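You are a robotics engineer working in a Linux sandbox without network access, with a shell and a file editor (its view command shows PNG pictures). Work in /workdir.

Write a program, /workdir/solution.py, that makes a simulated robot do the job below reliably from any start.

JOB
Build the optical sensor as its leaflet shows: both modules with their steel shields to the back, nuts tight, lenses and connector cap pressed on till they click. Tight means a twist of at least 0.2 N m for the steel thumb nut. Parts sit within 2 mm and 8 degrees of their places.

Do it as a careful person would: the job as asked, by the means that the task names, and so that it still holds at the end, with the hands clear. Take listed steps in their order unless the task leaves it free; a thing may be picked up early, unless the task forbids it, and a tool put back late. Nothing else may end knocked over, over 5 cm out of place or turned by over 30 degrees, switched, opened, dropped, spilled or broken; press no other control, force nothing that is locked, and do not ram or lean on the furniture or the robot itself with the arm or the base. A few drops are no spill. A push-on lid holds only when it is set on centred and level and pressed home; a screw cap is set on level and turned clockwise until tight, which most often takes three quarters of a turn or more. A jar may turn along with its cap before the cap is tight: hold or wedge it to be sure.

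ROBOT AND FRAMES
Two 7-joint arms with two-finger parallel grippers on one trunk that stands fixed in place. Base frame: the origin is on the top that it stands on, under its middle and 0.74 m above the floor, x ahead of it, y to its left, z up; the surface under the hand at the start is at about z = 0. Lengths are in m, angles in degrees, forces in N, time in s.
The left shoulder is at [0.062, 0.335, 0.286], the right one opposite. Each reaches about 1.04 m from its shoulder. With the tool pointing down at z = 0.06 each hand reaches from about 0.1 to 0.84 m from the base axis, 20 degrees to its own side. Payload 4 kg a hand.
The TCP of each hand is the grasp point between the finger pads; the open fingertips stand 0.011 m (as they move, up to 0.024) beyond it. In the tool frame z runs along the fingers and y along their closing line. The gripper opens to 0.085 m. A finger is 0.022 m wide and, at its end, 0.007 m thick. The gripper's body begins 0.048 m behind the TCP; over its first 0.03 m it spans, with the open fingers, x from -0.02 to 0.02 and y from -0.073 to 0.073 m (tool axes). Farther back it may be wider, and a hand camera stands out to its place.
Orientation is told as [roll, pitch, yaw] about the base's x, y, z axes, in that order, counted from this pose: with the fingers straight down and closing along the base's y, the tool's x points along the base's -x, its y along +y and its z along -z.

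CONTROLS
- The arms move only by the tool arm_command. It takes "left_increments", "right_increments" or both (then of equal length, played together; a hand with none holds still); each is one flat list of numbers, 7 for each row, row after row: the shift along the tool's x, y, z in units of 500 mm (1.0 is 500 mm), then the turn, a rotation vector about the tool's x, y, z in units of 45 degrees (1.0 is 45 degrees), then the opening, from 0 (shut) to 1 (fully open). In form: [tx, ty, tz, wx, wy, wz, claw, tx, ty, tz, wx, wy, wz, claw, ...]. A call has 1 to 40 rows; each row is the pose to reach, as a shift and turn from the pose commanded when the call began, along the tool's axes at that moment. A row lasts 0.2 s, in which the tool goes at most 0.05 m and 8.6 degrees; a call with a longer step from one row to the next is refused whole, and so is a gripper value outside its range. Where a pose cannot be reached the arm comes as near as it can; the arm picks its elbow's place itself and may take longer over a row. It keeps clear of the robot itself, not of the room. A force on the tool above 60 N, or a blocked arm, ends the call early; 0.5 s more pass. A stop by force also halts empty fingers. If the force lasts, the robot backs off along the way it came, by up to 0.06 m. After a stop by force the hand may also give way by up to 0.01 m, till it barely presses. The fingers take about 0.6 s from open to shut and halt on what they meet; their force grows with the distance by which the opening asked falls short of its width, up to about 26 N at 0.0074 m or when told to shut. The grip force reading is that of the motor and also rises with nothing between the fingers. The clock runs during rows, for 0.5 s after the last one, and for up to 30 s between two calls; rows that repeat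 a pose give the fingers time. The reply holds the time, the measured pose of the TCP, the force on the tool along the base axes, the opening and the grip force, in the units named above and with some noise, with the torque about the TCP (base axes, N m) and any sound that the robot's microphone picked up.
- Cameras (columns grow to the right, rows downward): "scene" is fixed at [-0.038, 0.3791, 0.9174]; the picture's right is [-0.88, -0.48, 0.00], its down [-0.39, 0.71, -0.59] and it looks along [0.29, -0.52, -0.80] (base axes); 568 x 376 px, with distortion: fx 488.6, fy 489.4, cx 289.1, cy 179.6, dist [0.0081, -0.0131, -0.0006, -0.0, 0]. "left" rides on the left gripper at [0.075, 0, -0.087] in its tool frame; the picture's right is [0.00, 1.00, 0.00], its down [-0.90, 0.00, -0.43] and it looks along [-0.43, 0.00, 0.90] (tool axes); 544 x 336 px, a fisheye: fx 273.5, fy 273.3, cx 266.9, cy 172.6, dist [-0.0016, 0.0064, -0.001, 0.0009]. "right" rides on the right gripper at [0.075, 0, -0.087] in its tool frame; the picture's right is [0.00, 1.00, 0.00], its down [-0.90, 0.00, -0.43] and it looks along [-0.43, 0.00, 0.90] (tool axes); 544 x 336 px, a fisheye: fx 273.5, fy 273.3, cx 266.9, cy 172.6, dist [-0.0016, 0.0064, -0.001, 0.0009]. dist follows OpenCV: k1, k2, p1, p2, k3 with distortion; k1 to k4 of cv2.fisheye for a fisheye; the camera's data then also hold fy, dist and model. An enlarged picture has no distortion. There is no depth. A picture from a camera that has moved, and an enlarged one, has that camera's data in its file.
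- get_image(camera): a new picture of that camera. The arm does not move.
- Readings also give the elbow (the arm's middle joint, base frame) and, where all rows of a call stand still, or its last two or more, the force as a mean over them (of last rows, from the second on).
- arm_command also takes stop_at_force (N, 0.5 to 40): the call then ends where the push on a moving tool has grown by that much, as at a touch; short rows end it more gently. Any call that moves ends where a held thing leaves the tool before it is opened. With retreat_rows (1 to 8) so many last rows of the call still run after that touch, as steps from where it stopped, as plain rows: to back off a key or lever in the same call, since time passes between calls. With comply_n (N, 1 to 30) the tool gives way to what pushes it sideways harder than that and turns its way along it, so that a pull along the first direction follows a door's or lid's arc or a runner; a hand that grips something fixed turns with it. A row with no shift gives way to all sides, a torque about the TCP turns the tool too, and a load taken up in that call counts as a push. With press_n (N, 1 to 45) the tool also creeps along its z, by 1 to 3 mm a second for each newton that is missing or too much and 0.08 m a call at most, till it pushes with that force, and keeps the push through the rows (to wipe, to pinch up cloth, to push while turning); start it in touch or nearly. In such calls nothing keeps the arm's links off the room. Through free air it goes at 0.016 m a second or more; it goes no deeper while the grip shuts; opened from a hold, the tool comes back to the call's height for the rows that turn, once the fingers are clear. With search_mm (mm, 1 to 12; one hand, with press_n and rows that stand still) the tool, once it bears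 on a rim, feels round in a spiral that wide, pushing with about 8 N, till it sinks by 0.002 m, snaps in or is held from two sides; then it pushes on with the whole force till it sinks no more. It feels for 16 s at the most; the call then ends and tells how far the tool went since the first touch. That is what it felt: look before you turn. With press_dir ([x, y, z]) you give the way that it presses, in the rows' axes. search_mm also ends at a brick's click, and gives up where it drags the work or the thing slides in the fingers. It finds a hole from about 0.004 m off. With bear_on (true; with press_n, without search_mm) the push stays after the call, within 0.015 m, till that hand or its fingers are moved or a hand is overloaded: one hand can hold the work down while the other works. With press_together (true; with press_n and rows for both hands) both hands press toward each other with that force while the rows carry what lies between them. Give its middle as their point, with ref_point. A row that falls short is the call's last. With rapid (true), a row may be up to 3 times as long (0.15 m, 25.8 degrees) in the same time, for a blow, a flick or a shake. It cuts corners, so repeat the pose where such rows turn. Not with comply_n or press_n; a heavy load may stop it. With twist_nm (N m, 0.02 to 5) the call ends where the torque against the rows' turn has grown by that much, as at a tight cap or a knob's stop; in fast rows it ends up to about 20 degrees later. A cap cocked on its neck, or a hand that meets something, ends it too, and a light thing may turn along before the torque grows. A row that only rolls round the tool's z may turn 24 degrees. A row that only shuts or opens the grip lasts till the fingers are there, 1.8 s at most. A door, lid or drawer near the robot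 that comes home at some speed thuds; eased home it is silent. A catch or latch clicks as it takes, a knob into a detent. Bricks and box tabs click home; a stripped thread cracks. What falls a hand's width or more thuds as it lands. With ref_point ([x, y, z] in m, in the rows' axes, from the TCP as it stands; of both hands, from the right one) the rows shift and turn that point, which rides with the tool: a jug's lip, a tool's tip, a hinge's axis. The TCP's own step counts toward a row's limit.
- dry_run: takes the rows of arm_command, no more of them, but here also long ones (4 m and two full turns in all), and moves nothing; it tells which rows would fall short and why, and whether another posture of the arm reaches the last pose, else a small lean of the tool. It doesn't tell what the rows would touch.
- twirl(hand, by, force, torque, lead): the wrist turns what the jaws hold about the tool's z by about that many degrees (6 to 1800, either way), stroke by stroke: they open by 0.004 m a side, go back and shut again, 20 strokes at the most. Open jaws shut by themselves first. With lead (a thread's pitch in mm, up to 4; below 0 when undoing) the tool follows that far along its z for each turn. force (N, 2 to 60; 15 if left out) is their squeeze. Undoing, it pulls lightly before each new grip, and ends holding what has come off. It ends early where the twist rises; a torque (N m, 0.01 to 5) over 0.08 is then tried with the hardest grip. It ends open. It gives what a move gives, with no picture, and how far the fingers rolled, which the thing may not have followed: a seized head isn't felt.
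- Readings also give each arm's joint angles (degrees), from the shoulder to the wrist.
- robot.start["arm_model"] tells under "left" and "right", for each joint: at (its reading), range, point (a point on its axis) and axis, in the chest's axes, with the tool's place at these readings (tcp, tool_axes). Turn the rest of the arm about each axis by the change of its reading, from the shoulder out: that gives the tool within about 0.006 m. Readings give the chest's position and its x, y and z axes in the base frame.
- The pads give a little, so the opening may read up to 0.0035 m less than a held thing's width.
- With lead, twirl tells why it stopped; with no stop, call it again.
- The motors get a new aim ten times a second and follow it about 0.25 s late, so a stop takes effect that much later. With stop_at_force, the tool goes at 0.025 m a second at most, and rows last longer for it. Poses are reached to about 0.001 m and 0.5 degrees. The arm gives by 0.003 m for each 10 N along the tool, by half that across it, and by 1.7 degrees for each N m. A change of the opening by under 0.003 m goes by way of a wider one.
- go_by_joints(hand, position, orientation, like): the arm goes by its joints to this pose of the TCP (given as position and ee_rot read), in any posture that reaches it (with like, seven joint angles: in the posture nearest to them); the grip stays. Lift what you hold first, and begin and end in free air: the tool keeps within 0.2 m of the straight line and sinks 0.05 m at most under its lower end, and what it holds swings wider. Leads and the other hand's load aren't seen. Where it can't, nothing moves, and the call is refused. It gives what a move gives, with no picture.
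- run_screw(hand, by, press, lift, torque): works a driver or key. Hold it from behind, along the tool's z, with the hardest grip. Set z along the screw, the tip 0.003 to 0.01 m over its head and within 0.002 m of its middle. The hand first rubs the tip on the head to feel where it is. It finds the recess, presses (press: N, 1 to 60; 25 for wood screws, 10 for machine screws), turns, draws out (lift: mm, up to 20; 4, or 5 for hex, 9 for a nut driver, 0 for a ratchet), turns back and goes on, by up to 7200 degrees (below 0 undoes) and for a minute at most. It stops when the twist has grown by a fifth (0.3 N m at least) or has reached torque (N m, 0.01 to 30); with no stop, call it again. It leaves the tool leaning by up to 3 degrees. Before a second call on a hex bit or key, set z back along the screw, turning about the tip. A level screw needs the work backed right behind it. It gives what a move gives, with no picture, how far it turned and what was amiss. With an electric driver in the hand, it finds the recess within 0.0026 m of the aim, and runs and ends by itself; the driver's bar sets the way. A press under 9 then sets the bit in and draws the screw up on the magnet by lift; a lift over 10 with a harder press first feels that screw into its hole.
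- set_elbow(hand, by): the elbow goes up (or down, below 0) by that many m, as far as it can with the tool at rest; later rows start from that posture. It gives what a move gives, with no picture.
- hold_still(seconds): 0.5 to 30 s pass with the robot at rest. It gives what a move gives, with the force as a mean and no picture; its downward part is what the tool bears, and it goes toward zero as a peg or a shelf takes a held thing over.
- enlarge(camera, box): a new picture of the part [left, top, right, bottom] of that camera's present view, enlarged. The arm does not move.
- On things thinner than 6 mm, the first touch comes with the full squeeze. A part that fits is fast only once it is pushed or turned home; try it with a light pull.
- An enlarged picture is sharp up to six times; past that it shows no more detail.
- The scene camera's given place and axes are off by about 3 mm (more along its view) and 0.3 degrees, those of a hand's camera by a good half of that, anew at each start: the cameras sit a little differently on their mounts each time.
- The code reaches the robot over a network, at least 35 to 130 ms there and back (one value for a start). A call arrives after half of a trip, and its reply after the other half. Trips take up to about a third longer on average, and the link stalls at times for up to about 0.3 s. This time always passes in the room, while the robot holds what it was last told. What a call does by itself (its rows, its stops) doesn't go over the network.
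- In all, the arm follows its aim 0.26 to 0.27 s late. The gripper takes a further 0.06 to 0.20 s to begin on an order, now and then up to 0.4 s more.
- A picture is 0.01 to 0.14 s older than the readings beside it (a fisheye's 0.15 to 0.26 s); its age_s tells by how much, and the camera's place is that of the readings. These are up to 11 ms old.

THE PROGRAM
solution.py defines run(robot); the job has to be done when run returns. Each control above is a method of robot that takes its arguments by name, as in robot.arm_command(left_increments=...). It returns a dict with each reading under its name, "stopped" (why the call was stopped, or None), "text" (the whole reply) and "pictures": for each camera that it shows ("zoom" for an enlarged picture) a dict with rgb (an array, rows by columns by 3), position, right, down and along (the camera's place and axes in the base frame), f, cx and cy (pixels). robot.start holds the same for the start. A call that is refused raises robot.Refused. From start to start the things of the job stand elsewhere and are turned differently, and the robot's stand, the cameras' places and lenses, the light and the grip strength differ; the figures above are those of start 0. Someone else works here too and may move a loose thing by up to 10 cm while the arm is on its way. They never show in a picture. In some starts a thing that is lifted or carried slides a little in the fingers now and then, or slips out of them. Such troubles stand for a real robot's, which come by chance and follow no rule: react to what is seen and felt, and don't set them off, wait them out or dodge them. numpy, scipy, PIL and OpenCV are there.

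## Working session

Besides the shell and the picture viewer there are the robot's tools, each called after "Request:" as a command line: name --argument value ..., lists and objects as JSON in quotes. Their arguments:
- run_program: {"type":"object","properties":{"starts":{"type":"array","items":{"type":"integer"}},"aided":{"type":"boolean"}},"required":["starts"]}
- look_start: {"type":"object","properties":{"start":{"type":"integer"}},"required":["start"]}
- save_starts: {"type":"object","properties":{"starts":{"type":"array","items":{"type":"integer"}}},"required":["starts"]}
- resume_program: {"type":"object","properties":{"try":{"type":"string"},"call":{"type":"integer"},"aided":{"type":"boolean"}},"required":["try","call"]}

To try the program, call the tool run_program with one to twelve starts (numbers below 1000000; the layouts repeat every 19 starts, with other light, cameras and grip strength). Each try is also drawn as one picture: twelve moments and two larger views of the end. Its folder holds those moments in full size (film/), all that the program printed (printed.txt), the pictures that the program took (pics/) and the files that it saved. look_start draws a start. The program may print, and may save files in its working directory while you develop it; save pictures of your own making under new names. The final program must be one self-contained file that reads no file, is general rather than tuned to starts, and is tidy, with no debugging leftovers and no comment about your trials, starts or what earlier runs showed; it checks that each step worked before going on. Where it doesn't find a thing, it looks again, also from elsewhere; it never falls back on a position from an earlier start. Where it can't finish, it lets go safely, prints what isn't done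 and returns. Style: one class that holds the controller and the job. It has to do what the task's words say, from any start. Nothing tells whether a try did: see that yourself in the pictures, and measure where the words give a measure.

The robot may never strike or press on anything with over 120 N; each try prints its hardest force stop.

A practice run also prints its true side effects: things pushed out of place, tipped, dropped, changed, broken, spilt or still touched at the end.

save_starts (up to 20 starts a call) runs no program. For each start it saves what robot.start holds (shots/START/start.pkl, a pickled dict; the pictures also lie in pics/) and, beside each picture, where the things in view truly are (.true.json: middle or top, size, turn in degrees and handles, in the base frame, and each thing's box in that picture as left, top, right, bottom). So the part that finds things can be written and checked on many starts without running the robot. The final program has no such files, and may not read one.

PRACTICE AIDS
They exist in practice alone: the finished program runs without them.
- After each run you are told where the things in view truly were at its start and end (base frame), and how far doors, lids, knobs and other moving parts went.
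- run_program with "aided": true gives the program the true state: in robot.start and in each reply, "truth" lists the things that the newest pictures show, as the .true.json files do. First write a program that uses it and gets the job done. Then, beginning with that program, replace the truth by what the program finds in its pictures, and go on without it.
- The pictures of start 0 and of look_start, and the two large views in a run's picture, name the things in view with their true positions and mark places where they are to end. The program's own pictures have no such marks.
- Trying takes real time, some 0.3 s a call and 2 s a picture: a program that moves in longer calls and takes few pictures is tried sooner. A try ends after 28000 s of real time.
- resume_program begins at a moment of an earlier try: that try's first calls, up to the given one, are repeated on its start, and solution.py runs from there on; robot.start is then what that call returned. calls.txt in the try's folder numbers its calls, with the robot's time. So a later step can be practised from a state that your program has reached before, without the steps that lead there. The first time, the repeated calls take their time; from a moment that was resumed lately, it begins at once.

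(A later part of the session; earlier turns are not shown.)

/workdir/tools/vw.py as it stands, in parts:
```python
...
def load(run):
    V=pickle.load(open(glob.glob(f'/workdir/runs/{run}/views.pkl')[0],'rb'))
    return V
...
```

```bash
cd /workdir && cat src/c_arm.py
```

```text
# ---------------------------------------------------------------- arms

SIDE = {"left": 1, "right": -1}
JOINT_SIGNS = {"left": np.array([-1, 1, 1, 1, 1, 1, 1]), "right": np.array([1, 1, -1, 1, -1, 1, -1])}
UPPER_ARM, FOREARM, HAND_LENGTH = 0.4208, 0.3143, 0.3095
FULL_OPENING = 0.085
CARRY = 0.07  # what the hand moves over the table keeps this high
CLEARANCE = 0.003
PLAY = 0.009  # the fingers open this much wider than a part where room is scarce
WIDE_PLAY = 0.016
DOWN = turn("y", 180)
CAMERA = shift(0.075, 0, -0.087) @ turn("y", -25.5) @ turn("z", 90)
PALM = np.array([(0, 0, -70, 40), (0, 0, -110, 45), (0, 0, -160, 47), (0, 0, -220, 47), (0, 0, -280, 47),
                 (-48, 0, -105, 26), (60, 25, -165, 25), (60, -25, -165, 25), (80, 0, -95, 26)]) * MM


def shoulder(hand):
    return shift(0.06, 0.33 * SIDE[hand], 0.286)


def arm_frames(hand, angles):
    """Poses of the shoulder, the elbow, the wrist and the tool."""
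    a = angles
    elbow = shoulder(hand) @ turn("z", a[0]) @ turn("y", a[1]) @ turn("z", a[2]) @ shift(z=UPPER_ARM)
    wrist = elbow @ turn("y", a[3]) @ turn("z", a[4]) @ shift(z=FOREARM)
    tool = wrist @ turn("y", a[5]) @ turn("z", a[6] + 180) @ shift(z=HAND_LENGTH)
    return shoulder(hand), elbow, wrist, tool


def arm_angles(hand, tool):
    """Joint angles that reach a pose with the elbow straight up; None if it is out of reach."""
    x, y, z = (tool @ shift(z=-HAND_LENGTH))[:3, 3] - shoulder(hand)[:3, 3]
    reach = np.linalg.norm([x, y, z])
    if not 0.255 < reach < 0.72:
        return None
    heading = np.degrees(np.arctan2(y, x))
    bend = np.degrees(np.arccos((reach ** 2 - UPPER_ARM ** 2 - FOREARM ** 2) / (2 * UPPER_ARM * FOREARM)))
    lean = np.degrees(np.arccos(z / reach)
                      - np.arccos((UPPER_ARM ** 2 + reach ** 2 - FOREARM ** 2) / (2 * UPPER_ARM * reach)))
    rest = turn("y", -lean - bend) @ turn("z", -heading) @ tool @ turn("z", 180)
    angles = np.degrees([np.arctan2(rest[1, 2], rest[0, 2]), np.arccos(np.clip(rest[2, 2], -1, 1)),
                         np.arctan2(rest[2, 1], -rest[2, 0])])
    if abs(heading) > 165 or abs(angles[0]) > 80 or not 8 < angles[1] < 114.5 or abs(angles[2]) > 168:
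        return None
    return np.r_[heading, lean, 0, bend, angles]


def parked(hand, heading=10, lean=8):
    """A posture high over the table, from which the hand's camera overlooks it."""
    return np.array([-heading * SIDE[hand], lean, 0, 55 - lean, 0, 114, 0], float)


def fingertip(opening):
    """How far the fingertips stand beyond the TCP."""
    return np.sqrt(0.0575 ** 2 - (min(opening, FULL_OPENING) / 2 - 0.0055) ** 2) - 0.0332


def hand_balls(opening):
    """Balls (x, y, z, radius) that cover the hand, in the tool frame."""
    half, tip = opening / 2 / MM, fingertip(opening) / MM
    finger = np.array([(6, half + 4.5, tip - 5, 6), (-6, half + 4.5, tip - 5, 6), (0, half + 8, tip - 18, 11),
                       (0, half + 11, tip - 35, 13), (0, half + 19, tip - 55, 16), (0, 50, -60, 18)]) * MM
    return np.r_[finger, finger * (1, -1, 1, 1), PALM]


def fine_hand(opening, margin=0.4):
    """The hand's balls, with points for the fingertips that count as clear at a margin (mm) from a solid."""
    half, tip, balls = opening / 2 / MM, fingertip(opening) / MM, hand_balls(opening)
    points = [(x, side * (half + y), tip - z, margin - CLEARANCE / MM) for x in np.linspace(-11, 11, 5) for side in (1, -1)
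              for y, z in ((0, 0), (7, 0), (0, 7), (8, 7), (0, 14), (9, 14), (0, 22), (10, 22))]
    return np.r_[np.array(points) * MM, balls[balls[:, 3] > 0.012]]


def moved(pose, balls):
    return np.c_[apply(pose, balls[:, :3]), balls[:, 3]]


def arm_balls(hand, angles, carried):
    """Balls that cover an arm from its upper arm on, with those that it carries."""
    start, elbow, wrist, tool = arm_frames(hand, angles)
    centres = np.r_[np.linspace(start[:3, 3], elbow[:3, 3], 7)[3:-1], np.linspace(elbow[:3, 3], wrist[:3, 3], 6)]
    return np.r_[np.c_[centres, np.full(len(centres), 0.055)], moved(tool, carried)]


def solid(pose, corners, radius=0.0):
    """A box round the corners, grown by a radius."""
    return np.linalg.inv(pose), corners.min(0), corners.max(0), radius


def gaps(balls, solids):
    """For each ball, its distance from the nearest solid."""
    nearest = np.full(len(balls), np.inf)
    for inverse, low, high, radius in solids:
        local = apply(inverse, balls[:, :3])
        nearest = np.minimum(nearest, np.linalg.norm(local - np.clip(local, low, high), axis=1) - radius)
    return nearest - balls[:, 3]


TABLE = solid(shift(), box(-2000, 2000, -2000, 2000, -100, 0))
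STAND = [solid(shift(), box(0, 0, 0, 0, -50, 10), 0.058), solid(shift(), box(-40, 55, -10, 10, 40, 110), 0.022),
         solid(shift(0, 0, 0.05) @ turn("y", -20), box(0, 0, 0, 0, 0, 1000), 0.03),
         *(solid(shoulder(hand), box(0, 0, 0, 0, -286, 40), 0.055) for hand in SIDE)]


def parked_solids(hand):
    _, elbow, wrist, tool = arm_frames(hand, parked(hand))
    return [solid(elbow, box(0, 0, 0, 0, -420, 0), 0.065), solid(wrist, box(0, 0, 0, 0, -315, 0), 0.065),
            solid(tool, box(0, 60, 0, 0, -310, -25), 0.06)]


def part_balls(part):
    """Balls that cover a part, in its own frame."""
    low, high = part.bounds.min(0), part.bounds.max(0)
    radius = max(0.6 * high[2], 0.009)
    lines = [np.linspace(a + min(0.7 * radius, (b - a) / 2), b - min(0.7 * radius, (b - a) / 2),
                         int(np.ceil((b - a) / radius / 1.5))) for a, b in zip(low[:2], high[:2])]
    return np.array([(x, y, radius, radius) for x in lines[0] for y in lines[1]])


# ---------------------------------------------------------------- holds
# A hold is the tool's pose in a part's frame.

PAD = np.array([(x, 0, -z) for z in range(1, 35, 2) for x in range(-10, 11, 2)]) * MM
CLOSINGS = {"x": [turn("z", 90), turn("z", 270)], "y": [shift(), turn("z", 180)], "z": [turn("x", 90), turn("x", 270)],
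            "o": [turn("z", yaw) for yaw in range(0, 360, 15)]}
STEEPEST = 60


def grasp(part, yaw):
    """The hold from above in which a part is set in, and the part's width between the fingers."""
    width = np.ptp(part.bounds, axis=0)[0 if yaw % 180 == 90 and not part.round else 1]
    return flat(0, 0, part.tips + fingertip(width), yaw) @ DOWN, width


def lean_of(tool):
    return 180 - tilt_of(tool)


def backed(tool, rise):
    """A tool's pose drawn up along its pads."""
    way = (0, 0, 1) - tool[:3, 1] * tool[2, 1]
    return shift(*way * rise / max(way[2], 0.5)) @ tool


def way_in(part, pose, hold):
    """The tool's poses on its way to a hold: over the part, just clear of it, and at it."""
    near = backed(pose @ hold, 0.03)
    return shift(z=max(CARRY - 0.03 - lowest(part, pose), 0)) @ near, near, pose @ hold


def pinches(part, pose):
    """The holds on a part in any pose, in groups that differ only in place: (holds, width, how poor each grip is)."""
    for corners, axes in part.handles:
        for axis, closing in ((axis, closing) for axis in axes for closing in CLOSINGS[axis]):
            half = np.ptp(corners, axis=0) / 2
            half = np.r_[4 * MM, half[1:]] if axis == "o" else np.abs(half @ closing[:3, :3])
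            grid = np.array(list(itertools.product(np.linspace(-1, 1, 15), [0], np.linspace(-1, 1, 15)))) * (half + 6 * MM)
            for pitch in (turn("y", angle) for angle in range(0, 360, 15)):
                if lean_of(pose @ closing @ pitch) > STEEPEST or 2 * half[1] + PLAY > FULL_OPENING:
                    continue
                pads = apply(pitch, PAD) + grid[:, None]
                touch = np.all(np.abs(pads) <= half, 2)
                area = 4 * touch.sum(1)
                lever = np.linalg.norm(np.sum(pads * touch[..., None], 1), axis=1) * 4 / np.maximum(area, 1)
                good = (area > 25) & ~touch[:, -11:].any(1)
                holds = [shift(*corners.mean(0)) @ closing @ shift(*place) @ pitch @ shift(z=-fingertip(2 * half[1]))
                         for place in grid[good]]
                if holds:
                    yield np.array(holds), 2 * half[1], 1500 / area[good] + 0.6 * lever[good] / MM


def heights(pose, holds, balls):
    """For each of a group of holds, how high the lowest of the hand's balls stays over the table."""
    balls = moved(pose @ holds[0], balls)
    return (balls[:, 2] - balls[:, 3]).min() + (holds[:, :3, 3] - holds[0, :3, 3]) @ pose[2, :3]


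def stances(part, holds, width):
    """For each of a group of holds, the most upright pose in which the hand can set the part on the table."""
    upright = turn("x", 180 * (part.reversible and holds[0, 2, 2] > 0))
    tool = upright @ holds[0]
    lean = lean_of(tool)
    axis = np.cross(tool[:3, 2] + 1e-6 * tool[:3, 0], (0, 0, -1))
    poses = [on_table(part, twist(np.r_[0, 0, 0, axis / np.linalg.norm(axis) * np.radians(lean - left)]) @ upright)
             for left in np.linspace(min(lean, STEEPEST), 0, 13)]
    clear = np.array([heights(pose, holds, fine_hand(width + PLAY, -4)) > CLEARANCE for pose in poses])
    clear[-1] = True
    return np.array(poses)[clear.argmax(0)]


def room_round(pose, holds, width, solids):
    """For each of a group of holds, how near the hand comes to the solids as it takes the part."""
    tool = pose @ holds[0]
    balls = np.vstack([moved(tool, fine_hand(width))]
                      + [moved(backed(tool, rise), fine_hand(width + PLAY)) for rise in (0, 0.008, 0.018, 0.03)])
    shifts = np.c_[(holds[:, :3, 3] - holds[0, :3, 3]) @ pose[:3, :3].T, np.zeros(len(holds))]
    return gaps((balls + shifts[:, None]).reshape(-1, 4), solids).reshape(len(holds), -1).min(1)


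def best_pinches(part, pose, solids):
    """The best hold from each direction by which a part can be taken and set down no worse than it lies,
    each as (cost, hold, width, the pose in which it is set down)."""
    def tilts(poses):
        return np.minimum(tilt_of(poses), 180 - tilt_of(poses)) if part.reversible else tilt_of(poses)

    own = [solid(shift(), block) for block in part.blocks]
    for holds, width, costs in pinches(part, pose):
        ends = stances(part, holds, width)
        costs += tilts(ends) + (lean_of(pose @ holds) ** 2 + lean_of(ends @ holds) ** 2) / 100
        usable = (heights(pose, holds, fine_hand(width)) > CLEARANCE) & (tilts(ends) < tilts(pose) + 15)
        if usable.any():
            holds, ends, costs = holds[usable], ends[usable], costs[usable]
            room = room_round(pose, holds, width, solids)
            costs += np.where(room > CLEARANCE, 5 * np.maximum(6 - room / MM, 0), np.inf)
            best = np.argmin(costs)
            if np.isfinite(costs[best]) and gaps(moved(holds[best], PALM), own).min() > 0:
                yield costs[best], holds[best], width, ends[best]
```

```bash
cd /workdir && cat src/b_parts.py
```

```text
# ---------------------------------------------------------------- the things of the job
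# Each frame lies in the middle of its part's underside. On the base, x points to the connector and y to the back.

def part(bounds, colour, marks, seat=(0, 0, 0), entry=0, tips=0, turns=(0, 180), alike=360, body=None, more=(),
         blocks=None, handles=None, levels=(0,)):
    """Describes a thing; lengths outside the shapes are in mm.

    bounds: a box round it
    marks: outlines that show from above, as (corners, colour, side of the colour)
    seat: its place on the base
    entry: the height at which it may first touch on the way there
    tips: the fingertips' height on it
    turns: how the hand may stand to the base to set it in, best first
    alike: the turn after which it looks the same; under 90 it is round
    body: its outline from any side, if not the first mark
    more: further marks that tell which side is up
    blocks: boxes that fit it more closely than its bounds
    handles: boxes on which it can be pinched, each with the axes along which the fingers may close (o: any diameter)
    levels: the heights on which it may lie loose
    """
    body, is_round = body or marks[0], alike < 90
    waist = box(-1000, 1000, -1000, 1000, -0.1, 0.1)[[0, -1]] + (0, 0, bounds[-1, 2] / 2)
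    faces = [(*mark, waist) for mark in [*marks, *more] if mark is not body]
    return SimpleNamespace(
        bounds=bounds, colour=colour, marks=marks, seat=shift(*np.array(seat) * MM), entry=entry * MM, tips=tips * MM,
        turns=turns, alike=alike, round=is_round, all_round=[body, *faces], reversible=not faces,
        hull=disc(0, 0, bounds[-1, 0] / MM, 0, bounds[-1, 2] / MM) if is_round else bounds, blocks=blocks or [bounds],
        handles=handles or [(bounds, "oz" if is_round else "xyz")], levels=np.array(levels) * MM)


def module(colour, x):
    marks = [(box(-7.2, 7.2, -12.75, 12.75, 0.6, 6.8), colour, 1), (box(-5.5, 5.5, 2.1, 11.1, 7.7, 8.7), colour, -1),
             (disc(0, -4, 2.7, 8.6), colour, -1)]
    return part(box(-7.5, 7.5, -13, 13, 0, 9), colour, marks, (x, 0, 20), 25, 3.2, (0, 180, 90, 270))


def nut(x):
    marks = [(disc(0, 0, 11.9, 15), "light", 0), (disc(0, 0, 3.8, 15), "light", -1)]
    more = [(disc(0, 0, 11.9, 3), "light", 0), (disc(0, 0, 7.2, 0), "light", 0), (disc(0, 0, 3.8, 0), "light", -1)]
    return part(box(-12.2, 12.2, -12.2, 12.2, 0, 15), "steel", marks, (x, 0, 42.6), 57, 4, range(0, 360, 30), 15,
                (disc(0, 0, 11.9, 3, 15), "light", 0), more)


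def lens(colour, x):
    barrel, glass, spigot = disc(0, 0, 11.7, 2.4, 14.1), disc(0, 0, 8.8, 17.3), disc(0, 0, 7.7, 0, 2.4)
    marks = [(np.r_[barrel, disc(0, 0, 11.3, 17)], colour, 1), (glass, colour, -1), (glass, "black", 1)]
    return part(box(-12, 12, -12, 12, 0, 18), colour, marks, (x, 0, 39.3), 45, 7, alike=15,
                more=[(spigot, colour, -1), (spigot, "black", 1)])


PARTS = {
    "base": part(box(-64, 103, -28, 28, 0, 58), "blue",
                 [(box(-63.7, 63.7, -27.7, 27.7, 1.2, 7.2), "blue", 1), (box(55, 102.7, -14.7, 14.7, 1.2, 7.2), "blue", 1),
                  (np.r_[disc(88, 0, 9.1, 8, 12), disc(88, 0, 5.7, 20)], "blue", -1),
                  (box(-35, 35, -19, 19, 12), "light", 1)], tips=1, handles=[(box(-48, 64, -28, 28, 0, 8), "y")],
                 blocks=[box(-64, 64, -28, 28, 0, 8), box(-36, 36, -20, 20, 0, 12), box(64, 103, -15, 15, 0, 8),
                         box(79, 97, -9, 9, 0, 20), box(-55, -49, -3, 3, 0, 58), box(49, 55, -3, 3, 0, 58)]),
    "gasket": part(box(-64, 64, -28, 28, 0, 5), "orange", [(box(-64, 64, -27.9, 27.9, 1.5, 5), "orange", 1)],
                   (0, 0, 8), 57, 0.7, alike=180, levels=(10, 0),
                   handles=[(box(-64, 64, -28, 28, 0, 5), "yz"), (box(-64, -39, -6, 6, 0, 5), "x"),
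                            (box(39, 64, -6, 6, 0, 5), "x")]),
    "board": part(box(-36, 36, -20, 20, 0, 12), "green",
                  [(box(-36, 36, -20, 20, 8), "green", 1), (box(-25, -13, -10, 10, 8.3), "red", 1),
                   (box(13, 25, -10, 10, 8.3), "yellow", 1)], (0, 0, 12), 22, 2,
                  body=(box(-36, 36, -20, 20, 0, 8), "green", 1), blocks=[box(-36, 36, -20, 20, 0, 8)],
                  handles=[(box(-36, 36, -20, 20, 0, 8), "xyz")]),
    "red module": module("red", -19),
    "yellow module": module("yellow", 19),
    "baffle": part(box(-4, 4, -16.5, 16.5, 0, 17), "black", [(box(-3.7, 3.7, -16.2, 16.2, 0, 16.5), "black", 1)],
                   (0, 0, 20), 29, 11, (90, 270, 0, 180), 180),
    "hood": part(box(-64, 64, -28, 28, 0, 30), "blue",
                 [(box(-64, 64, -28, 28, 1, 30), "blue", 1), (disc(-19, 0, 15, 30.2), "red", 1),
                  (disc(19, 0, 15, 30.2), "yellow", 1)], (0, 0, 13), 57, 12),
    "first nut": nut(-52),
    "second nut": nut(52),
    "red lens": lens("red", -19),
    "yellow lens": lens("yellow", 19),
    "cap": part(box(-10, 10, -10, 10, 0, 17), "black",
                [(np.r_[disc(0, 0, 9.6, 0, 14.5), disc(0, 0, 8, 17)], "black", 1)], (88, 0, 11.1), 21, 7, alike=15,
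                more=[(disc(0, 0, 6.8, 0), "light", -1), (disc(0, 0, 7.8, 17), "light", 1)]),
}
THINGS = {
    **PARTS,
    "rest": part(box(-56, 56, -31, 31, 0, 10), "grey", [(box(-56, 56, -31, 31, 0, 10), "grey", 1)],
                 blocks=[box(-56, -38, -31, 31, 0, 10), box(38, 56, -31, 31, 0, 10), box(-38, 38, -14, 14, 0, 2)]),
    "leaflet": part(box(-224, 224, -52, 318, -162, 16), "any", [(box(-212, 212, 0, 306, 0), "any", 1)],
                    blocks=[box(-212, 212, -10, 306, -150, 0)]),
}

# The leaflet leans back on its lower edge; it is known by its figure "from above".
FACE = turn("x", 61.5)
FIGURE = part(box(8, 190, 0, 40, 0, 72), "blue",
              [(apply(FACE, corners), colour, 1) for corners, colour in (
                  (box(8, 148, 19, 82, 0), "blue"), (box(140, 190, 34, 67, 0), "blue"),
                  (disc(57, 50, 16, 0), "red"), (disc(99, 50, 16, 0), "yellow"))])


def turned_like(part, pose, other):
    """A part's pose, with such turns as don't show chosen nearest to another pose."""
    yaw = yaw_of(np.linalg.inv(pose) @ other)
    return pose @ turn("z", yaw if part.round else round(yaw / part.alike) * part.alike)


def apart(part, pose, other):
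    """How far a part's corners lie apart in two poses, at most."""
    corners = apply(turned_like(part, pose, other), part.bounds)
    return np.linalg.norm(corners - apply(other, part.bounds), axis=1).max()


def lowest(part, pose):
    return apply(pose, part.hull)[:, 2].min()


def on_table(part, pose):
    """A part in the attitude of a pose, with its middle over the origin and its lowest point on the table."""
    return shift(*-apply(pose, part.bounds.mean(0))[:2], -lowest(part, pose)) @ pose


def levelled(part, pose):
    """The pose in which a part lies loose, flat and upright, if that is about how it lies; else None."""
    poses = [flat(*pose[:2, 3], level, yaw_of(pose)) for level in part.levels]
    return next((level for level in poses if apart(part, pose, level) < 3 * MM), None)


def stack_marks(names, shown=PARTS):
    """The marks of some of the parts that are built together, in the base's frame, with the boxes that cover them."""
    marks = []
    for name in names:
        part = PARTS[name]
        cover = apply(part.seat, part.bounds[[0, -1]]) + np.array([(0.5, 0.5, 0), (-0.5, -0.5, -1.5)]) * MM
        marks = [(*mark, cover) for mark in marks if not np.all((mark[0] > cover[0]) & (mark[0] < cover[1]))]
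        marks += [(apply(part.seat, corners), colour, sign) for corners, colour, sign in part.marks if name in shown]
    return marks


# ---------------------------------------------------------------- finding things

PATCH_LEVELS = {"black": (0.4, 0.55), "steel": (0.06,)}


def holes(view):
    """How much darker each pixel is than the darkest spot of a nut's face round it."""
    radius = int(0.0075 * view["f"] * -view["pose"][2, 2] / view["pose"][2, 3]) + 1
    ring = cv2.circle(np.zeros((2 * radius + 1,) * 2, np.uint8), (radius, radius), radius, 1)
    return cv2.erode(view["maps"]["light"], ring) - view["maps"]["light"]


def footprint(view, pixels, height):
    """Middle, sides (the longer first) and heading of the least rectangle round pixels, cast on a level plane."""
    middle, sides, heading = cv2.minAreaRect(np.float32(on_plane(view, pixels, height)[:, :2] / MM))
    return np.array(middle) * MM, np.sort(sides)[::-1] * MM, heading + 90 * (sides[0] < sides[1])


def patches(view, colour):
    """The outlines of a picture's patches of a colour, in pixels."""
    amount = holes(view) if colour == "steel" else view["maps"][colour]
    for least in PATCH_LEVELS.get(colour, (0.1, 0.22)):
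        mask = cv2.morphologyEx(np.uint8(amount > least), cv2.MORPH_CLOSE, np.ones((5, 5), np.uint8))
        for contour in cv2.findContours(mask, cv2.RETR_LIST, cv2.CHAIN_APPROX_NONE)[0]:
            if len(contour) > 5:
                yield contour[:, 0]


def guesses(view, part, level, possible=lambda point: True):
    """Poses on a level in which a part would show as one of the picture's patches of its colour."""
    body = np.vstack([corners for corners, colour, sign in part.marks if colour == part.colour and sign > 0]
                     or [part.marks[-1][0]])
    height = level + body[:, 2].mean()
    found = []
    for pixels in patches(view, part.colour):
        middle, sides, heading = footprint(view, pixels, height)
        if not 0.4 < sides[0] / np.ptp(body[:, :2], axis=0).max() < 2 or not possible(np.r_[middle, height]):
            continue
        for yaw in heading + np.arange(0, part.alike, 45 if part.alike == 180 else 90):
            pose = flat(*middle, level, yaw)
            for _ in range(2):
                own_middle, own_sides, _ = footprint(view, project(view, apply(pose, body))[0], height)
                pose = shift(*middle - own_middle) @ pose
            if np.all(np.abs(sides - own_sides) < 0.25 * own_sides + 4 * MM) and not any(
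                    apart(part, pose, other) < 3 * MM for other in found):
                found.append(pose)
    return found


def stray(view, colour, known):
    """Where a picture shows a colour that no known thing explains (1), where not (-1), and where it can't tell (0).

    Steel shows by its glints and edges. known holds marks, each with its thing's pose.
    """
    maps = view["maps"]
    strongest = np.max([maps[hue] for hue in HUES], 0)
    if colour == "steel":
        detail = np.abs(maps["light"] - cv2.GaussianBlur(maps["light"], (0, 0), 3))
        shown = np.clip(cv2.GaussianBlur(detail * (strongest < 0.12), (0, 0), 5) / 0.02 - 1, -1, 1)
    else:
        shown = (maps[colour] > 0.45 if colour == "black" else maps[colour] >= np.maximum(strongest, 0.12)) * 2.0 - 1
    explained = np.zeros(shown.shape, np.uint8)
    for (corners, own, sign, *_), pose in known:
        hull = cv2.convexHull(np.int32(project(view, apply(pose, corners))[0]))
        cv2.fillConvexPoly(explained, hull, int(colour == "steel" or sign >= 0 and own in (colour, "any")))
    explained = cv2.dilate(explained, np.ones((21, 21) if colour == "steel" else (9, 9), np.uint8))
    return cv2.GaussianBlur(np.float32(np.where(explained, np.minimum(shown, 0), shown)), (0, 0), 2)


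def traces(view, colour, known):
    """The points on the table at which a picture shows a stray patch of a colour."""
    _, _, stats, middles = cv2.connectedComponentsWithStats(np.uint8(stray(view, colour, known) > 0.3))
    points = on_plane(view, middles[1:][stats[1:, cv2.CC_STAT_AREA] > 20], 0.008)
    return list(points[in_sight(view, points)])


def rough_poses(views, part, point, known, count=1500):
    """Poses near a point in which a part's rims lie on its colour in all pictures, by random search."""
    maps = [stray(view, part.colour, known) for view in views]
    low, high = part.all_round[0][0].min(0), part.all_round[0][0].max(0)
    rim = disc(0, 0, 1000, 1, -1)[::3] * (1, 1, 1000)
    if not part.round:
        rim[:, :2] /= np.abs(rim[:, :2]).max(1, keepdims=True)
    rim, random = rim * ((high - low) / 2 - 1.5 * MM), np.random.default_rng(0)

    def worth(turns, middles):
        points = rim @ turns.as_matrix().transpose(0, 2, 1) + middles[:, None]
        shown = sum(np.nan_to_num(sample(image, project(view, points)[0]), nan=-0.3) for view, image in zip(views, maps))
        height = points[..., 2].min(1)
        return shown.mean(1) / len(views) + 100 * np.minimum(height, 0) - 2 * height

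    turns = Rotation.random(count, random_state=random)
    middles = random.uniform((-0.06, -0.06, 0), (0.06, 0.06, 0.06), (count, 3)) + (*point[:2], 0)
    best = worth(turns, middles)
    for step in np.geomspace(1, 0.08, 120):
        steps = random.normal(size=(2, count, 3)) * step * (random.random((2, count, 1)) < 0.7)
        new_turns, new_middles = Rotation.from_rotvec(0.7 * steps[0]) * turns, middles + 0.02 * steps[1]
        new = worth(new_turns, new_middles)
        better = new > best
        turns[better], middles[better], best[better] = new_turns[better], new_middles[better], new[better]
    order = np.argsort(-best)
    varied = order[np.sort(np.unique(np.round(middles[order] / 0.01), axis=0, return_index=True)[1])[:16]]
    poses = [twist(np.r_[middles[k], turns[k].as_rotvec()]) for k in {*order[:20], *varied}]
    if part.round:
        attitudes = [shift()] + [turn("z", yaw) @ turn("x", 90) for yaw in range(0, 180, 45)]
        poses += [shift(*middles[k]) @ attitude for k in varied for attitude in attitudes]
    return [pose @ shift(*-(low + high) / 2) for pose in poses]


TUMBLED = np.array([0.02, 0.02, 0.01, 0.5, 0.5, 0.5])


def locate(views, part, starts, solids):
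    """The pose, in any attitude, in which a part best explains the pictures' edges, and its score.

    Its middle has to lie outside the solids.
    """
    def refined(poses, reaches):
        fits = [fit(views, part.all_round, pose, TUMBLED, reaches) for pose in poses]
        fits = [found for found in fits if gaps(np.array([[*(found[0] @ middle)[:3, 3], 2 * MM]]), solids)[0] > 0]
        return sorted(fits, key=lambda found: -tally(views, part.all_round, found[0]) @ (1.7, -0.7))

    middle = shift(*part.bounds.mean(0))
    flips = [middle @ turn("x", x) @ turn("z", z) @ np.linalg.inv(middle) for x in (0, 180) for z in (0, 180)]
    likeliest = [pose for pose, _ in refined(starts, (6, 4, 2.5, 1.5))[:6]]
    pose, score = [*refined([pose @ flip for pose in likeliest for flip in flips], (3, 2, 1.5, 1, 1)), (shift(), 0)][0]
    if part.round:
        pose = pose @ turn("z", np.degrees(np.arctan2(pose[2, 1], pose[2, 0])))
    return pose @ flips[2] if part.reversible and pose[2, 2] < 0 else pose, score


def wall_foot(view):
    """The y of the dark line along which the table meets the wall on the right."""
    ys = np.arange(-0.36, -0.86, -0.002)
    grid = np.array([[(x, y, 0) for y in ys] for x in np.linspace(0.25, 0.55, 30)])
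    light = np.percentile(np.nan_to_num(sample(view["maps"]["light"], project(view, grid)[0])), 75, axis=0)
    dip = np.minimum(light[:-16], light[16:]) - light[8:-8]
    return ys[8 + np.argmax(dip)] if dip.max() > 0.15 else ys[-1]
```

```bash
cd /workdir && cat dev/log.py dev/x2.py dev/r1.py tools/ex.py; ls runs/023_start9 runs/023_start12
```

```text
import pickle, os, time, traceback
np.set_printoptions(precision=1, suppress=True, linewidth=200)
TN={'base':'sensor base','gasket':'orange gasket','board':'circuit board','red module':'red emitter module','yellow module':'yellow receiver module','baffle':'light baffle','hood':'sensor hood','first nut':'steel thumb nut','second nut':'steel thumb nut','red lens':'red lens barrel','yellow lens':'yellow lens barrel','cap':'connector cap'}
FITS=[]; LOC=[]
_fit=fit; _locate=locate
def fit(views, marks, guess, *a, **k):
    pose,score=_fit(views,marks,guess,*a,**k)
    if len(views)==1: FITS.append((views[0].get('n'),marks,pose,score,guess)); del FITS[:-400]
    return pose,score
def locate(views,part,starts,solids):
    r=_locate(views,part,starts,solids); LOC.append(([v['n'] for v in views],*r)); return r
def d6(a,b):
    s=between(a,b); return np.r_[s[:3]*1000,np.degrees(s[3:])]
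class Logged(SensorBuilder):
    def __init__(s,robot):
        s.f=open('log.txt','w'); s.views=[]; s.truth=[]; s.nc=0; s.depth=0; s.cases=[]; super().__init__(robot)
    def say(s,*a): print(f"{s.reading['t']:5.0f} #{s.nc}",*a,file=s.f,flush=True)
    def state(s): return {k:pickle.loads(pickle.dumps(getattr(s,k))) for k in ('hand','aim','opening','mounts','room','places','lost','examined','built','held','grip','heard')}|{'reading':{k:v for k,v in s.reading.items() if k not in('pictures','truth')}}
    def call(s,control,**k):
        s.nc+=1
        try: r=super().call(control,**k)
        except Exception as e: s.say('REFUSED',control,e); raise
        if control=='enlarge': s.pic=r['pictures']['zoom']; s.truth=r.get('truth') or []
        h=s.hand
        if control in('arm_command','twirl','go_by_joints'):
            ex={a:b for a,b in k.items() if a in('stop_at_force','torque','twist_nm','by')}
            s.say('   .',control[:3],h[0],ex or '',np.array(r[h+'_position'])*1000,'F',r[h+'_contact_force'],'w%.1f'%(r[h+'_gripper_width']*1000),'g%.0f'%r[h+'_finger_force'],r.get('heard') or '',(r['stopped'] or '')[:110],*( [r.get('fingers rolled')] if control=='twirl' else []))
        return r
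    def look(s,*a,**k):
        v=super().look(*a,**k); v['n']=len(s.views)
        s.views.append(dict(jpg=cv2.imencode('.jpg',s.pic['rgb'],[1,95])[1],t=s.reading['t'],truth=s.truth,tool=s.tool(),grip=s.grip,held=s.held,fits=[],tag='',**{q:v[q] for q in('pose','f','centre','balls','least','slack')})); return v
    def tr(s,name,pose):
        out=[]
        for t in s.truth:
            if t['name']==TN[name]:
                P=flat(*t['centre'][:2],t['foot_top_z'][0],t['yaw'])@shift(-0.0195*(name=='base')); P=turned_like(PARTS[name],P,pose); out.append((apart(PARTS[name],P,pose),f"T{d6(P,pose)[[0,1,2,5]]} tilt {t.get('tilt')}"))
        return min(out)[1] if out else ''
    def keep(s,tag,n=1,best=False):
        v=s.views[-1]; F=[f for f in FITS if f[0]==len(s.views)-1]; F=[max(F,key=lambda f:f[3])] if best and F else F[-n:]
        v['tag']=tag; v['fits']=[f[1:] for f in F]; return F
    def spot(s,name,*a,**k):
        try: return super().spot(name,*a,**k)
        finally:
            for F in s.keep('spot '+name,best=True): s.say(f'spot {name} v{F[0]} s={F[3]:.2f} moved',d6(F[4],F[2])[[0,1,5]],s.tr(name,F[2]))
    def measure_grip(s,*a,**k):
        r=super().measure_grip(*a,**k); F=s.keep('grip '+s.held,best=True)[0]; T=np.linalg.inv(s.tool())
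        D=T@F[2]@np.linalg.inv(T@F[4]); s.say(f'grip {s.held} v{F[0]} s={F[3]:.2f}',(T@F[2]-T@F[4])[:3,3]*1000,d6(np.eye(4),D)[3:],s.tr(s.held,F[2])); return r
    def measure_seat(s,name):
        r=super().measure_seat(name); F=s.keep('seat '+name)[0]; s.say(f'seat {name} v{F[0]} s={F[3]:.2f} moved',d6(s.seat(name),r)[[0,1,5]],s.tr('base',F[2])); return r
    def inspect(s,name,*a):
        try: return super().inspect(name,*a)
        finally:
            A,B=s.keep('inspect '+name,2); s.say(f'inspect {name} v{A[0]} s={A[3]:.2f}/{B[3]:.2f} base',d6(A[4],A[2])[[0,1,5]],'own',d6(B[4],B[2])[[0,1,5]],s.tr('base',A[2]),s.tr(name,B[4]))
    def calibrate(s):
        had=s.hand in s.mounts; super().calibrate()
        if not had and s.hand in s.mounts: s.say('calib',s.hand,np.round(d6(np.eye(4),s.mounts[s.hand]),2).tolist(),s.tr('base',s.places['base']))
    def survey(s,w):
        n=len(s.views); s.say('survey',w if len(w)<5 else 'all')
        try: return super().survey(w)
        finally: s.say('surveyed',f'v{n}..{len(s.views)-1}')
    def examine(s,name,point):
        n=len(LOC); before=s.state(); r=super().examine(name,point)
        if len(LOC)==n: s.say('EXAM',name,'no stands',point*1000); return r
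        ids,P,score=LOC[-1]; part=PARTS[name]; c=apply(P,part.bounds.mean(0))
        T=[t for i in ids for t in s.views[i]['truth'] if t['name']==TN[name]]; t=min(T,key=lambda t:np.linalg.norm(t['centre']-c),default=None)
        for i in ids: s.views[i].update(tag='exam '+name,fits=[(part.all_round,P,score,P)])
        note=''
        if t:
            e=(c-t['centre'])*1000; dt=abs(tilt_of(P)-t['tilt']); dt=min(dt,abs(180-tilt_of(P)-t['tilt'])) if part.reversible else dt
            bad=(np.linalg.norm(e)>3.5 or dt>8) if r else np.linalg.norm(np.array(t['centre'][:2])-point)<0.05
            note=f"true tilt {t['tilt']} err {e}"+' BAD'*int(bad)
        s.cases.append(dict(name=name,views=ids,point=point,state=before|{'places':dict(before['places'],base=s.places['base'])},pose=P,score=score,t=t,cal=s.hand in s.mounts,after=s.state()))
        s.say('EXAM',name,f'v{ids[0]} s={score:.2f} tilt {tilt_of(P):.0f} low {lowest(part,P)*1000:.0f} rel',apply(np.linalg.inv(s.seat(name)),P[:3,3])*1000,note,'' if s.hand in s.mounts else 'uncal'); return r
    def reach_for(s,name,hand,hold,opening):
        s.say('PICK',name,hand,'lean %.0f'%lean_of(s.places[name]@hold),'open %.0f'%(opening*1000),'from',s.places[name][:3,3]*1000); return super().reach_for(name,hand,hold,opening)
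    def put_down(s,pose): s.say('PUT',s.held,pose[:3,3]*1000,'tilt %.0f lean %.0f'%(tilt_of(pose),lean_of(pose@np.linalg.inv(s.grip)))); return super().put_down(pose)
    def reseat(s,name): s.say('RESEAT',name); return super().reseat(name)
    def push_home(s,name):
        r=super().push_home(name); s.say(f'lowered {name}: home {r} height [{s.height(s.tool())*1000:.1f}]'); return r
    def mount(s,name): super().mount(name); s.say('BUILT',name)
    def attempt(s,step,*a):
        def f(*a):
            try: step(*a)
            except Exception as e:
                s.say('SETBACK',repr(e)); pickle.dump(s.state(),open(f'state{s.nc}.pkl','wb'))
                if not isinstance(e,RuntimeError): s.say('TRACE',traceback.format_exc())
                raise
        return super().attempt(f,*a)
BUILDER=Logged
def run(robot):
    b=BUILDER(robot); t0=time.process_time()
    try: b.build()
    finally: pickle.dump(b.views,open('views.pkl','wb')); pickle.dump(b.cases,open('cases.pkl','wb')); b.say('cpu',time.process_time()-t0)

class Exp(Logged):
    """Drops each part once: beside or over its seat, on the way down, or from a tilted hand."""
    def __init__(s,robot):
        super().__init__(robot); s.dropped=set(); s.rng=np.random.default_rng(SEED+int(s.reading['left_position'][0]*1e4)+int(s.reading['left_joint angles'][6]*10)+50000)
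    def tighten(s,name):
        if FULL_NUTS: return super().tighten(name)
        s.let_go(); s.set_opening(s.width()+PLAY); s.rise(CARRY+0.055)
    def inspect(s,name): return super().inspect(name) or ('nut' in name and not FULL_NUTS)
    def let_fall(s,way,n=4,at=1):
        rows=[]; w=s.width()+0.004
        for k in range(n): rows+=[*(way*(k+1)/n/0.5),0,0,0,0 if k<at else w/FULL_OPENING]
        s.opening=w; s.call('arm_command',**{s.hand+'_increments':rows}); s.aim=s.tool()
        raise RuntimeError(f"the {s.let_go()} has been dropped for the test")
    def bring_over(s,name):
        target=super().bring_over(name)
        if name in s.dropped or name not in DROP: return target
        s.dropped.add(name); mode=s.rng.choice(MODES); s.say('NOTE drop',name,mode)
        a=s.rng.uniform(0,6.28); d=np.array([np.cos(a),np.sin(a),0])
        if mode=='over': s.let_fall(np.array([0,0,0.004]))
        if mode=='beside':
            s.move(s.aim@shift(*d*s.rng.uniform(0.003,0.02+np.abs(PARTS[name].bounds).max()/2))); s.let_fall(np.zeros(3))
        if mode=='passing':
            s.move(s.aim@shift(*-d*s.rng.uniform(0.02,0.075))); s.let_fall(d*0.045,3,0)
        way=s.ferry_plan(name,[(0,s.hand,s.angles(s.hand),np.linalg.inv(s.grip),s.width(),shift())],s.free_spots(name,MIDDLE))
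        s.travel(arm_angles(s.hand,way_in(PARTS[name],way[3],np.linalg.inv(s.grip))[0]))
        for t in s.rng.permutation([(45,0),(-35,0),(0,45),(0,-45),(30,30),(40,-30)]):
            P=shift(z=0.025)@s.aim@turn('y',t[0])@turn('x',t[1]); a=arm_angles(s.hand,P)
            if a is not None and gaps(arm_balls(s.hand,a,hand_balls(0.04)),s.obstacles(s.hand,name)).min()>0.01 and abs(a[6]-s.angles(s.hand)[6])<90: s.move(P); break
        s.let_fall(np.zeros(3))
BUILDER=Exp; TRIES=5; SEED=1; FULL_NUTS=True; DROP=list(PARTS); MODES=['over','beside','beside','beside','passing','passing','passing','tilted']
exec(open('/workdir/dev/lib.py').read())
def restore(path):
    S=pickle.load(open(path,'rb')) if isinstance(path,str) else path
    class R: start=S['reading']
    b=SensorBuilder(R); b.__dict__.update(S); return b
if __name__=='__main__':
  for p in sys.argv[1:]:
    b=restore(p); print(p,b.hand,b.held,b.angles(b.hand),b.aim[:3,3]*1000)
    name=b.held or [n for n in b.examined if n in b.places][0]
    settings=b.all_settings(name); T=b.takings(name)
    print([(round(t[0]),t[1][0],round(lean_of(b.places[name]@t[3])),round(tilt_of(t[5]))) for t in T[:8]])
    way=b.ferry_plan(name,T,b.free_spots(name,b.places[name][:2,3]),lambda s:b.best_plan(name,s,settings))
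    h,hold,w,pose=way
    print(h,arm_angles(h,way_in(PARTS[name],b.places[name],hold)[0]),arm_angles(h,way_in(PARTS[name],pose,hold)[0]))
import sys,glob,re
only=sys.argv[2:] 
for d in sorted(glob.glob(f'/workdir/runs/{sys.argv[1]}*'),key=lambda d:int(d.split('start')[1].split('_')[0])):
    if only and d.split('start')[1] not in only: continue
    print('==',d.split('/')[-1]); line=''
    for l in open(d+'/log.txt'):
        w=l.split(); k=w[2] if len(w)>2 else ''
        l=re.sub(r' +',' ',l.strip()).replace('[ ','[')
        if k=='NOTE' and w[3]=='drop': line+=f' <{w[-1]}>'
        elif k=='EXAM':
            m=re.search(r'(v\d+) s=([\d.]+) tilt (\d+) low (-?\d+) rel \[(.*?)\]',l)
            if not m: line+=' E(nostand)'; continue
            r=[float(x) for x in m.group(5).split()]; t=re.search(r'true tilt (\d+) err (\[.*?\])',l)
            line+=f' E({m.group(1)} {m.group(2)} t{m.group(3)} z{m.group(4)} d{(r[0]**2+r[1]**2)**.5:.0f}'+(f' BAD t{t.group(1)} {t.group(2)}' if 'BAD' in l else '')+(' uncal' if 'uncal' in l else '')+')'
        elif k=='PUT': line+=f" P({re.search(r'tilt (\d+) lean (\d+)',l).group(1)}/{w[-1]})"
        elif k=='PICK': line+=f" {'L' if 'left' in w else 'R'}{w[w.index('lean')+1]}"
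        elif k=='RESEAT': line+=' reseat'
        elif k=='survey': line+=' S'
        elif k=='lowered' and 'False' in l: line+=' nothome'
        elif k=='SETBACK' and 'for the test' not in l: line+=f" !{w[1]} {l.split('(',1)[1][1:60].split(chr(39)+')')[0]}!"
        elif k=='TRACE': line+=' TRACE'
        elif k=='BUILT':
            if 'E(' in line or '!' in line: print(' '.join(w[3:])+':'+line)
            line=''
        elif k=='cpu': print('end:',line,'| cpu',w[3][:4])
runs/023_start12:
calls.txt
cases.pkl
film
film.png
log.txt
pics
printed.txt
solution.py
state1026.pkl
state181.pkl
state270.pkl
state357.pkl
state447.pkl
state625.pkl
state688.pkl
state69.pkl
state750.pkl
state840.pkl
state891.pkl
state914.pkl
state963.pkl
state994.pkl
views.pkl

runs/023_start9:
calls.txt
cases.pkl
film
film.png
log.txt
pics
printed.txt
solution.py
state177.pkl
state210.pkl
state275.pkl
state309.pkl
state380.pkl
state462.pkl
state551.pkl
state609.pkl
state701.pkl
state761.pkl
state785.pkl
state832.pkl
state834.pkl
state836.pkl
state98.pkl
views.pkl
```

```bash
cd /workdir && for s in 9 12; do echo == $s; grep -n -B7 -A3 "REFUSED" runs/023_start$s/log.txt | cut -c1-230 | head -60; done; tail -12 runs/023_start9/calls.txt | cut -c1-420
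```

```text
== 9
583- 1942 #779    . arm l  [ 236.2 -181.   101. ] F [0.7, -0.4, -0.3] w33.9 g0  
584- 1943 #780    . arm l {'stop_at_force': 5} [ 236.2 -181.   100.9] F [0.5, 0.4, 0.3] w33.9 g0  
585- 1946 #781    . arm l {'stop_at_force': 4} [ 236.9 -181.1   71.2] F [-0.1, -0.4, 0.0] w33.9 g0  
586- 1947 #782    . arm l  [ 236.8 -181.    71. ] F [0.0, 0.9, -0.5] w25.0 g33  
587- 1949 #783    . arm l  [ 237.5 -181.   100. ] F [0.1, -0.5, 0.4] w25.0 g33  
588- 1949 #783 PUT second nut [ 152.8 -181.9   12.2] tilt 90 lean 45
589- 1953 #784    . go_ l  [ -56.3 -177.   199.8] F [-0.6, -0.4, -0.1] w25.0 g32  
590: 1953 #785 REFUSED go_by_joints it found no way there; nothing moved
591- 1953 #785 SETBACK Refused('it found no way there; nothing moved')
592- 1953 #785 TRACE Traceback (most recent call last):
593-  File "solution.py", line 1569, in f
--
652- 2003 #823    . go_ l  [ 144.  -183.5  125. ] F [-0.5, 0.2, 0.2] w85.0 g0  
653- 2011 #824    . go_ l  [ 148.1 -189.4  125. ] F [-0.1, 0.0, -0.4] w85.0 g0  
654- 2017 #827    . go_ l  [ 142.3 -168.9  124.7] F [-0.1, -0.1, -0.2] w85.0 g0  
655- 2019 #829 EXAM second nut v228 s=0.95 tilt 178 low -1 rel [ -43.  -101.9  -28.2] true tilt 180 err [ 0.1 -0.  -1.1] 
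656- 2019 #829 PICK second nut left lean 43 open 33 from [ 149.4 -177.    15.4]
657- 2050 #830    . arm l  [ 142.4 -168.9  124.6] F [0.1, -0.6, -0.1] w33.0 g0  
658- 2052 #831    . go_ l  [  39.2 -189.8  200.7] F [-0.4, 1.0, -0.2] w33.0 g0  
659: 2052 #832 REFUSED go_by_joints it found no way there; nothing moved
660- 2052 #832 SETBACK Refused('it found no way there; nothing moved')
661- 2052 #832 TRACE Traceback (most recent call last):
662-  File "solution.py", line 1569, in f
--
699-           ~~~~~~~~~~~~^^
702-Refused: it found no way there; nothing moved
703-
704- 2052 #832 PICK second nut left lean 43 open 33 from [ 149.4 -177.    15.4]
705- 2069 #833    . arm l  [  39.8 -189.5  200.3] F [-0.5, -0.6, -0.3] w33.0 g0  
706: 2069 #834 REFUSED go_by_joints it found no way there; nothing moved
707- 2069 #834 SETBACK Refused('it found no way there; nothing moved')
708- 2069 #834 TRACE Traceback (most recent call last):
709-  File "solution.py", line 1569, in f
--
746-           ~~~~~~~~~~~~^^
749-Refused: it found no way there; nothing moved
750-
751- 2069 #834 PICK second nut left lean 43 open 33 from [ 149.4 -177.    15.4]
752- 2086 #835    . arm l  [  39.8 -189.5  200.3] F [-0.5, 0.3, -0.2] w33.0 g0  
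753: 2086 #836 REFUSED go_by_joints it found no way there; nothing moved
754- 2086 #836 SETBACK Refused('it found no way there; nothing moved')
755- 2086 #836 TRACE Traceback (most recent call last):
756-  File "solution.py", line 1569, in f
== 12
686- 2281 #908    . go_ r  [333.6 -74.5  95.5] F [0.6, 0.7, 0.7] w33.5 g0  
687- 2282 #909    . arm r  [333.6 -74.5  95.5] F [0.5, 0.1, -0.9] w33.5 g0  
688- 2284 #910    . arm r {'stop_at_force': 5} [333.9 -74.6  55.8] F [0.0, -0.3, -0.1] w33.5 g0  
689- 2287 #911    . arm r {'stop_at_force': 4} [333.  -74.1  25.3] F [-0.5, 0.2, 0.0] w33.5 g0  
690- 2288 #912    . arm r  [333.1 -74.   25.5] F [-0.3, 0.2, -0.7] w24.0 g38  
691- 2292 #913    . arm r  [333.1 -74.7  95.7] F [0.1, 0.6, 0.3] w24.0 g38  
692- 2292 #913 PUT yellow lens [313.7 -73.7  11.8] tilt 80 lean 55
693: 2292 #914 REFUSED go_by_joints it found no way there; nothing moved
694- 2292 #914 SETBACK Refused('it found no way there; nothing moved')
695- 2292 #914 TRACE Traceback (most recent call last):
696-  File "solution.py", line 1569, in f
--
758- 2388 #957    . go_ r  [319.2 -72.2  96.1] F [-0.7, 0.2, 0.0] w33.3 g0  
759- 2389 #958    . arm r  [319.2 -72.3  96.2] F [-0.3, 0.2, -0.6] w33.3 g0  
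760- 2391 #959    . arm r {'stop_at_force': 5} [319.2 -71.9  55.2] F [-0.2, -0.5, 0.5] w33.3 g0  
761- 2394 #960    . arm r {'stop_at_force': 4} [318.9 -72.1  25.7] F [0.0, 0.9, -0.4] w33.3 g0  
762- 2395 #961    . arm r  [318.9 -72.   25.6] F [0.1, 0.8, 0.2] w23.7 g38  
763- 2398 #962    . arm r  [318.5 -71.6  94.9] F [-0.2, 0.2, 0.2] w23.7 g38  
764- 2398 #962 PUT yellow lens [315.6 -72.3  11.8] tilt 80 lean 55
765: 2398 #963 REFUSED go_by_joints it found no way there; nothing moved
766- 2398 #963 SETBACK Refused('it found no way there; nothing moved')
767- 2398 #963 TRACE Traceback (most recent call last):
768-  File "solution.py", line 1569, in f
--
829- 2481 #988    . go_ r  [327.  -75.8  96. ] F [0.6, -0.4, -0.1] w33.8 g0  
830- 2481 #989    . arm r  [327.  -75.8  96.2] F [-1.4, 0.4, -0.7] w33.8 g0  
831- 2484 #990    . arm r {'stop_at_force': 5} [326.1 -74.9  56.8] F [0.3, 0.5, 0.9] w33.8 g0  
832- 2487 #991    . arm r {'stop_at_force': 4} [327.2 -76.   25.8] F [-0.1, 0.3, -0.2] w33.8 g0  
833- 2488 #992    . arm r  [327.5 -76.   26.1] F [0.0, -0.1, 0.4] w24.6 g38  
834- 2492 #993    . arm r  [326.2 -75.   95.8] F [0.1, -0.5, 0.2] w24.6 g37  
835- 2492 #993 PUT yellow lens [315.6 -72.3  11.8] tilt 80 lean 55
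836: 2492 #994 REFUSED go_by_joints it found no way there; nothing moved
837- 2492 #994 SETBACK Refused('it found no way there; nothing moved')
838- 2492 #994 TRACE Traceback (most recent call last):
839-  File "solution.py", line 1569, in f
--
901- 2576 #1020    . arm r  [328.  -76.9  96.2] F [0.2, 0.5, -0.1] w32.9 g0  
902- 2578 #1021    . arm r {'stop_at_force': 5} [328.  -76.5  55.5] F [0.2, 1.1, 0.2] w32.9 g0  
903- 2581 #1022    . arm r {'stop_at_force': 4} [328.5 -77.5  26.4] F [-0.4, -0.7, 0.3] w32.9 g0  
904- 2582 #1023    . arm r  [328.4 -77.5  26.3] F [-0.2, -0.7, -0.4] w24.0 g38  
905- 2586 #1024    . arm r  [328.3 -77.7  95.8] F [0.3, 0.2, -0.2] w24.0 g38  
906- 2586 #1024 PUT yellow lens [313.7 -73.7  11.8] tilt 80 lean 55
907- 2587 #1025    . go_ r  [329.3 -79.3 125.8] F [-0.2, 0.5, -0.1] w24.0 g38  
908: 2587 #1026 REFUSED go_by_joints it found no way there; nothing moved
909- 2587 #1026 SETBACK Refused('it found no way there; nothing moved')
910- 2587 #1026 TRACE Traceback (most recent call last):
911-  File "solution.py", line 1569, in f
824 2011.9 s hold_still
825 2012.0 s enlarge
826 2017.4 s go_by_joints
827 2018.6 s hold_still
828 2018.7 s enlarge
829 2050.2 s arm_command
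830 2052.2 s go_by_joints
831 2069.4 s arm_command
832 2085.6 s arm_command
833 2090.3 s go_by_joints
834 2094.6 s go_by_joints
835 2095.9 s arm_command
```

```bash
cd /workdir && grep -n -i "refus" runs/023_start12/calls.txt | cut -c1-500; python3 - <<'E'
import pickle
S=pickle.load(open('/workdir/shots/0/start.pkl','rb'))
import json
print(json.dumps(S['arm_model'],indent=0)[:2500].replace('\n',' '))
E
```

```text
{ "left": { "at": [ 20.03, 37.05, -21.52, 58.13, 12.79, 86.86, 141.81 ], "range": [ [ -175.0, 175.0 ], [ -126.0, 126.0 ], [ -175.0, 175.0 ], [ 2.0, 145.0 ], [ -175.0, 175.0 ], [ -117.0, 117.0 ], [ -175.0, 175.0 ] ], "point": [ [ 0.06, 0.33, -0.1283 ], [ 0.0618, 0.335, 0.0 ], [ 0.1831, 0.2976, 0.1679 ], [ 0.2984, 0.2493, 0.3372 ], [ 0.4582, 0.1156, 0.3273 ], [ 0.5412, 0.05, 0.3215 ], [ 0.5411, 0.0499, 0.154 ] ], "axis": [ [ 0.0, 0.0, -1.0 ], [ 0.3426, 0.9395, 0.0 ], [ 0.5661, -0.2064, 0.7981 ], [ 0.5937, 0.7737, -0.221 ], [ 0.7846, -0.6176, -0.0546 ], [ 0.6185, 0.7858, 0.0 ], [ 0.0001, -0.0001, -1.0 ] ], "slides": [ false, false, false, false, false, false, false ], "tcp": [ 0.5411, 0.0499, 0.012 ], "tool_axes": [ [ -1.0, 0.0003, -0.0001 ], [ 0.0003, 1.0, -0.0001 ], [ 0.0001, -0.0001, -1.0 ] ] }, "right": { "at": [ -45.67, 37.18, -87.1, 91.01, 37.19, 87.4, 137.31 ], "range": [ [ -175.0, 175.0 ], [ -126.0, 126.0 ], [ -175.0, 175.0 ], [ 2.0, 145.0 ], [ -175.0, 175.0 ], [ -117.0, 117.0 ], [ -175.0, 175.0 ] ], "point": [ [ 0.06, -0.33, -0.1283 ], [ 0.0562, -0.3338, 0.0 ], [ 0.1404, -0.4292, 0.1676 ], [ 0.226, -0.5163, 0.3391 ], [ 0.3758, -0.3714, 0.3337 ], [ 0.4536, -0.2996, 0.3289 ], [ 0.4536, -0.2994, 0.1615 ] ], "axis": [ [ 0.0, 0.0, 1.0 ], [ 0.7153, 0.6988, 0.0 ], [ -0.4223, 0.4323, -0.7967 ], [ -0.5199, 0.6045, 0.6036 ], [ -0.735, -0.6767, 0.0446 ], [ -0.6773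, 0.7357, -0.0004 ], [ -0.0007, -0.0002, 1.0 ] ], "slides": [ false, false, false, false, false, false, false ], "tcp": [ 0.4537, -0.2994, 0.0194 ], "tool_axes": [ [ -1.0, 0.0009, -0.0007 ], [ 0.0009, 1.0, 0.0002 ], [ 0.0007, 0.0002, -1.0 ] ] } }
```

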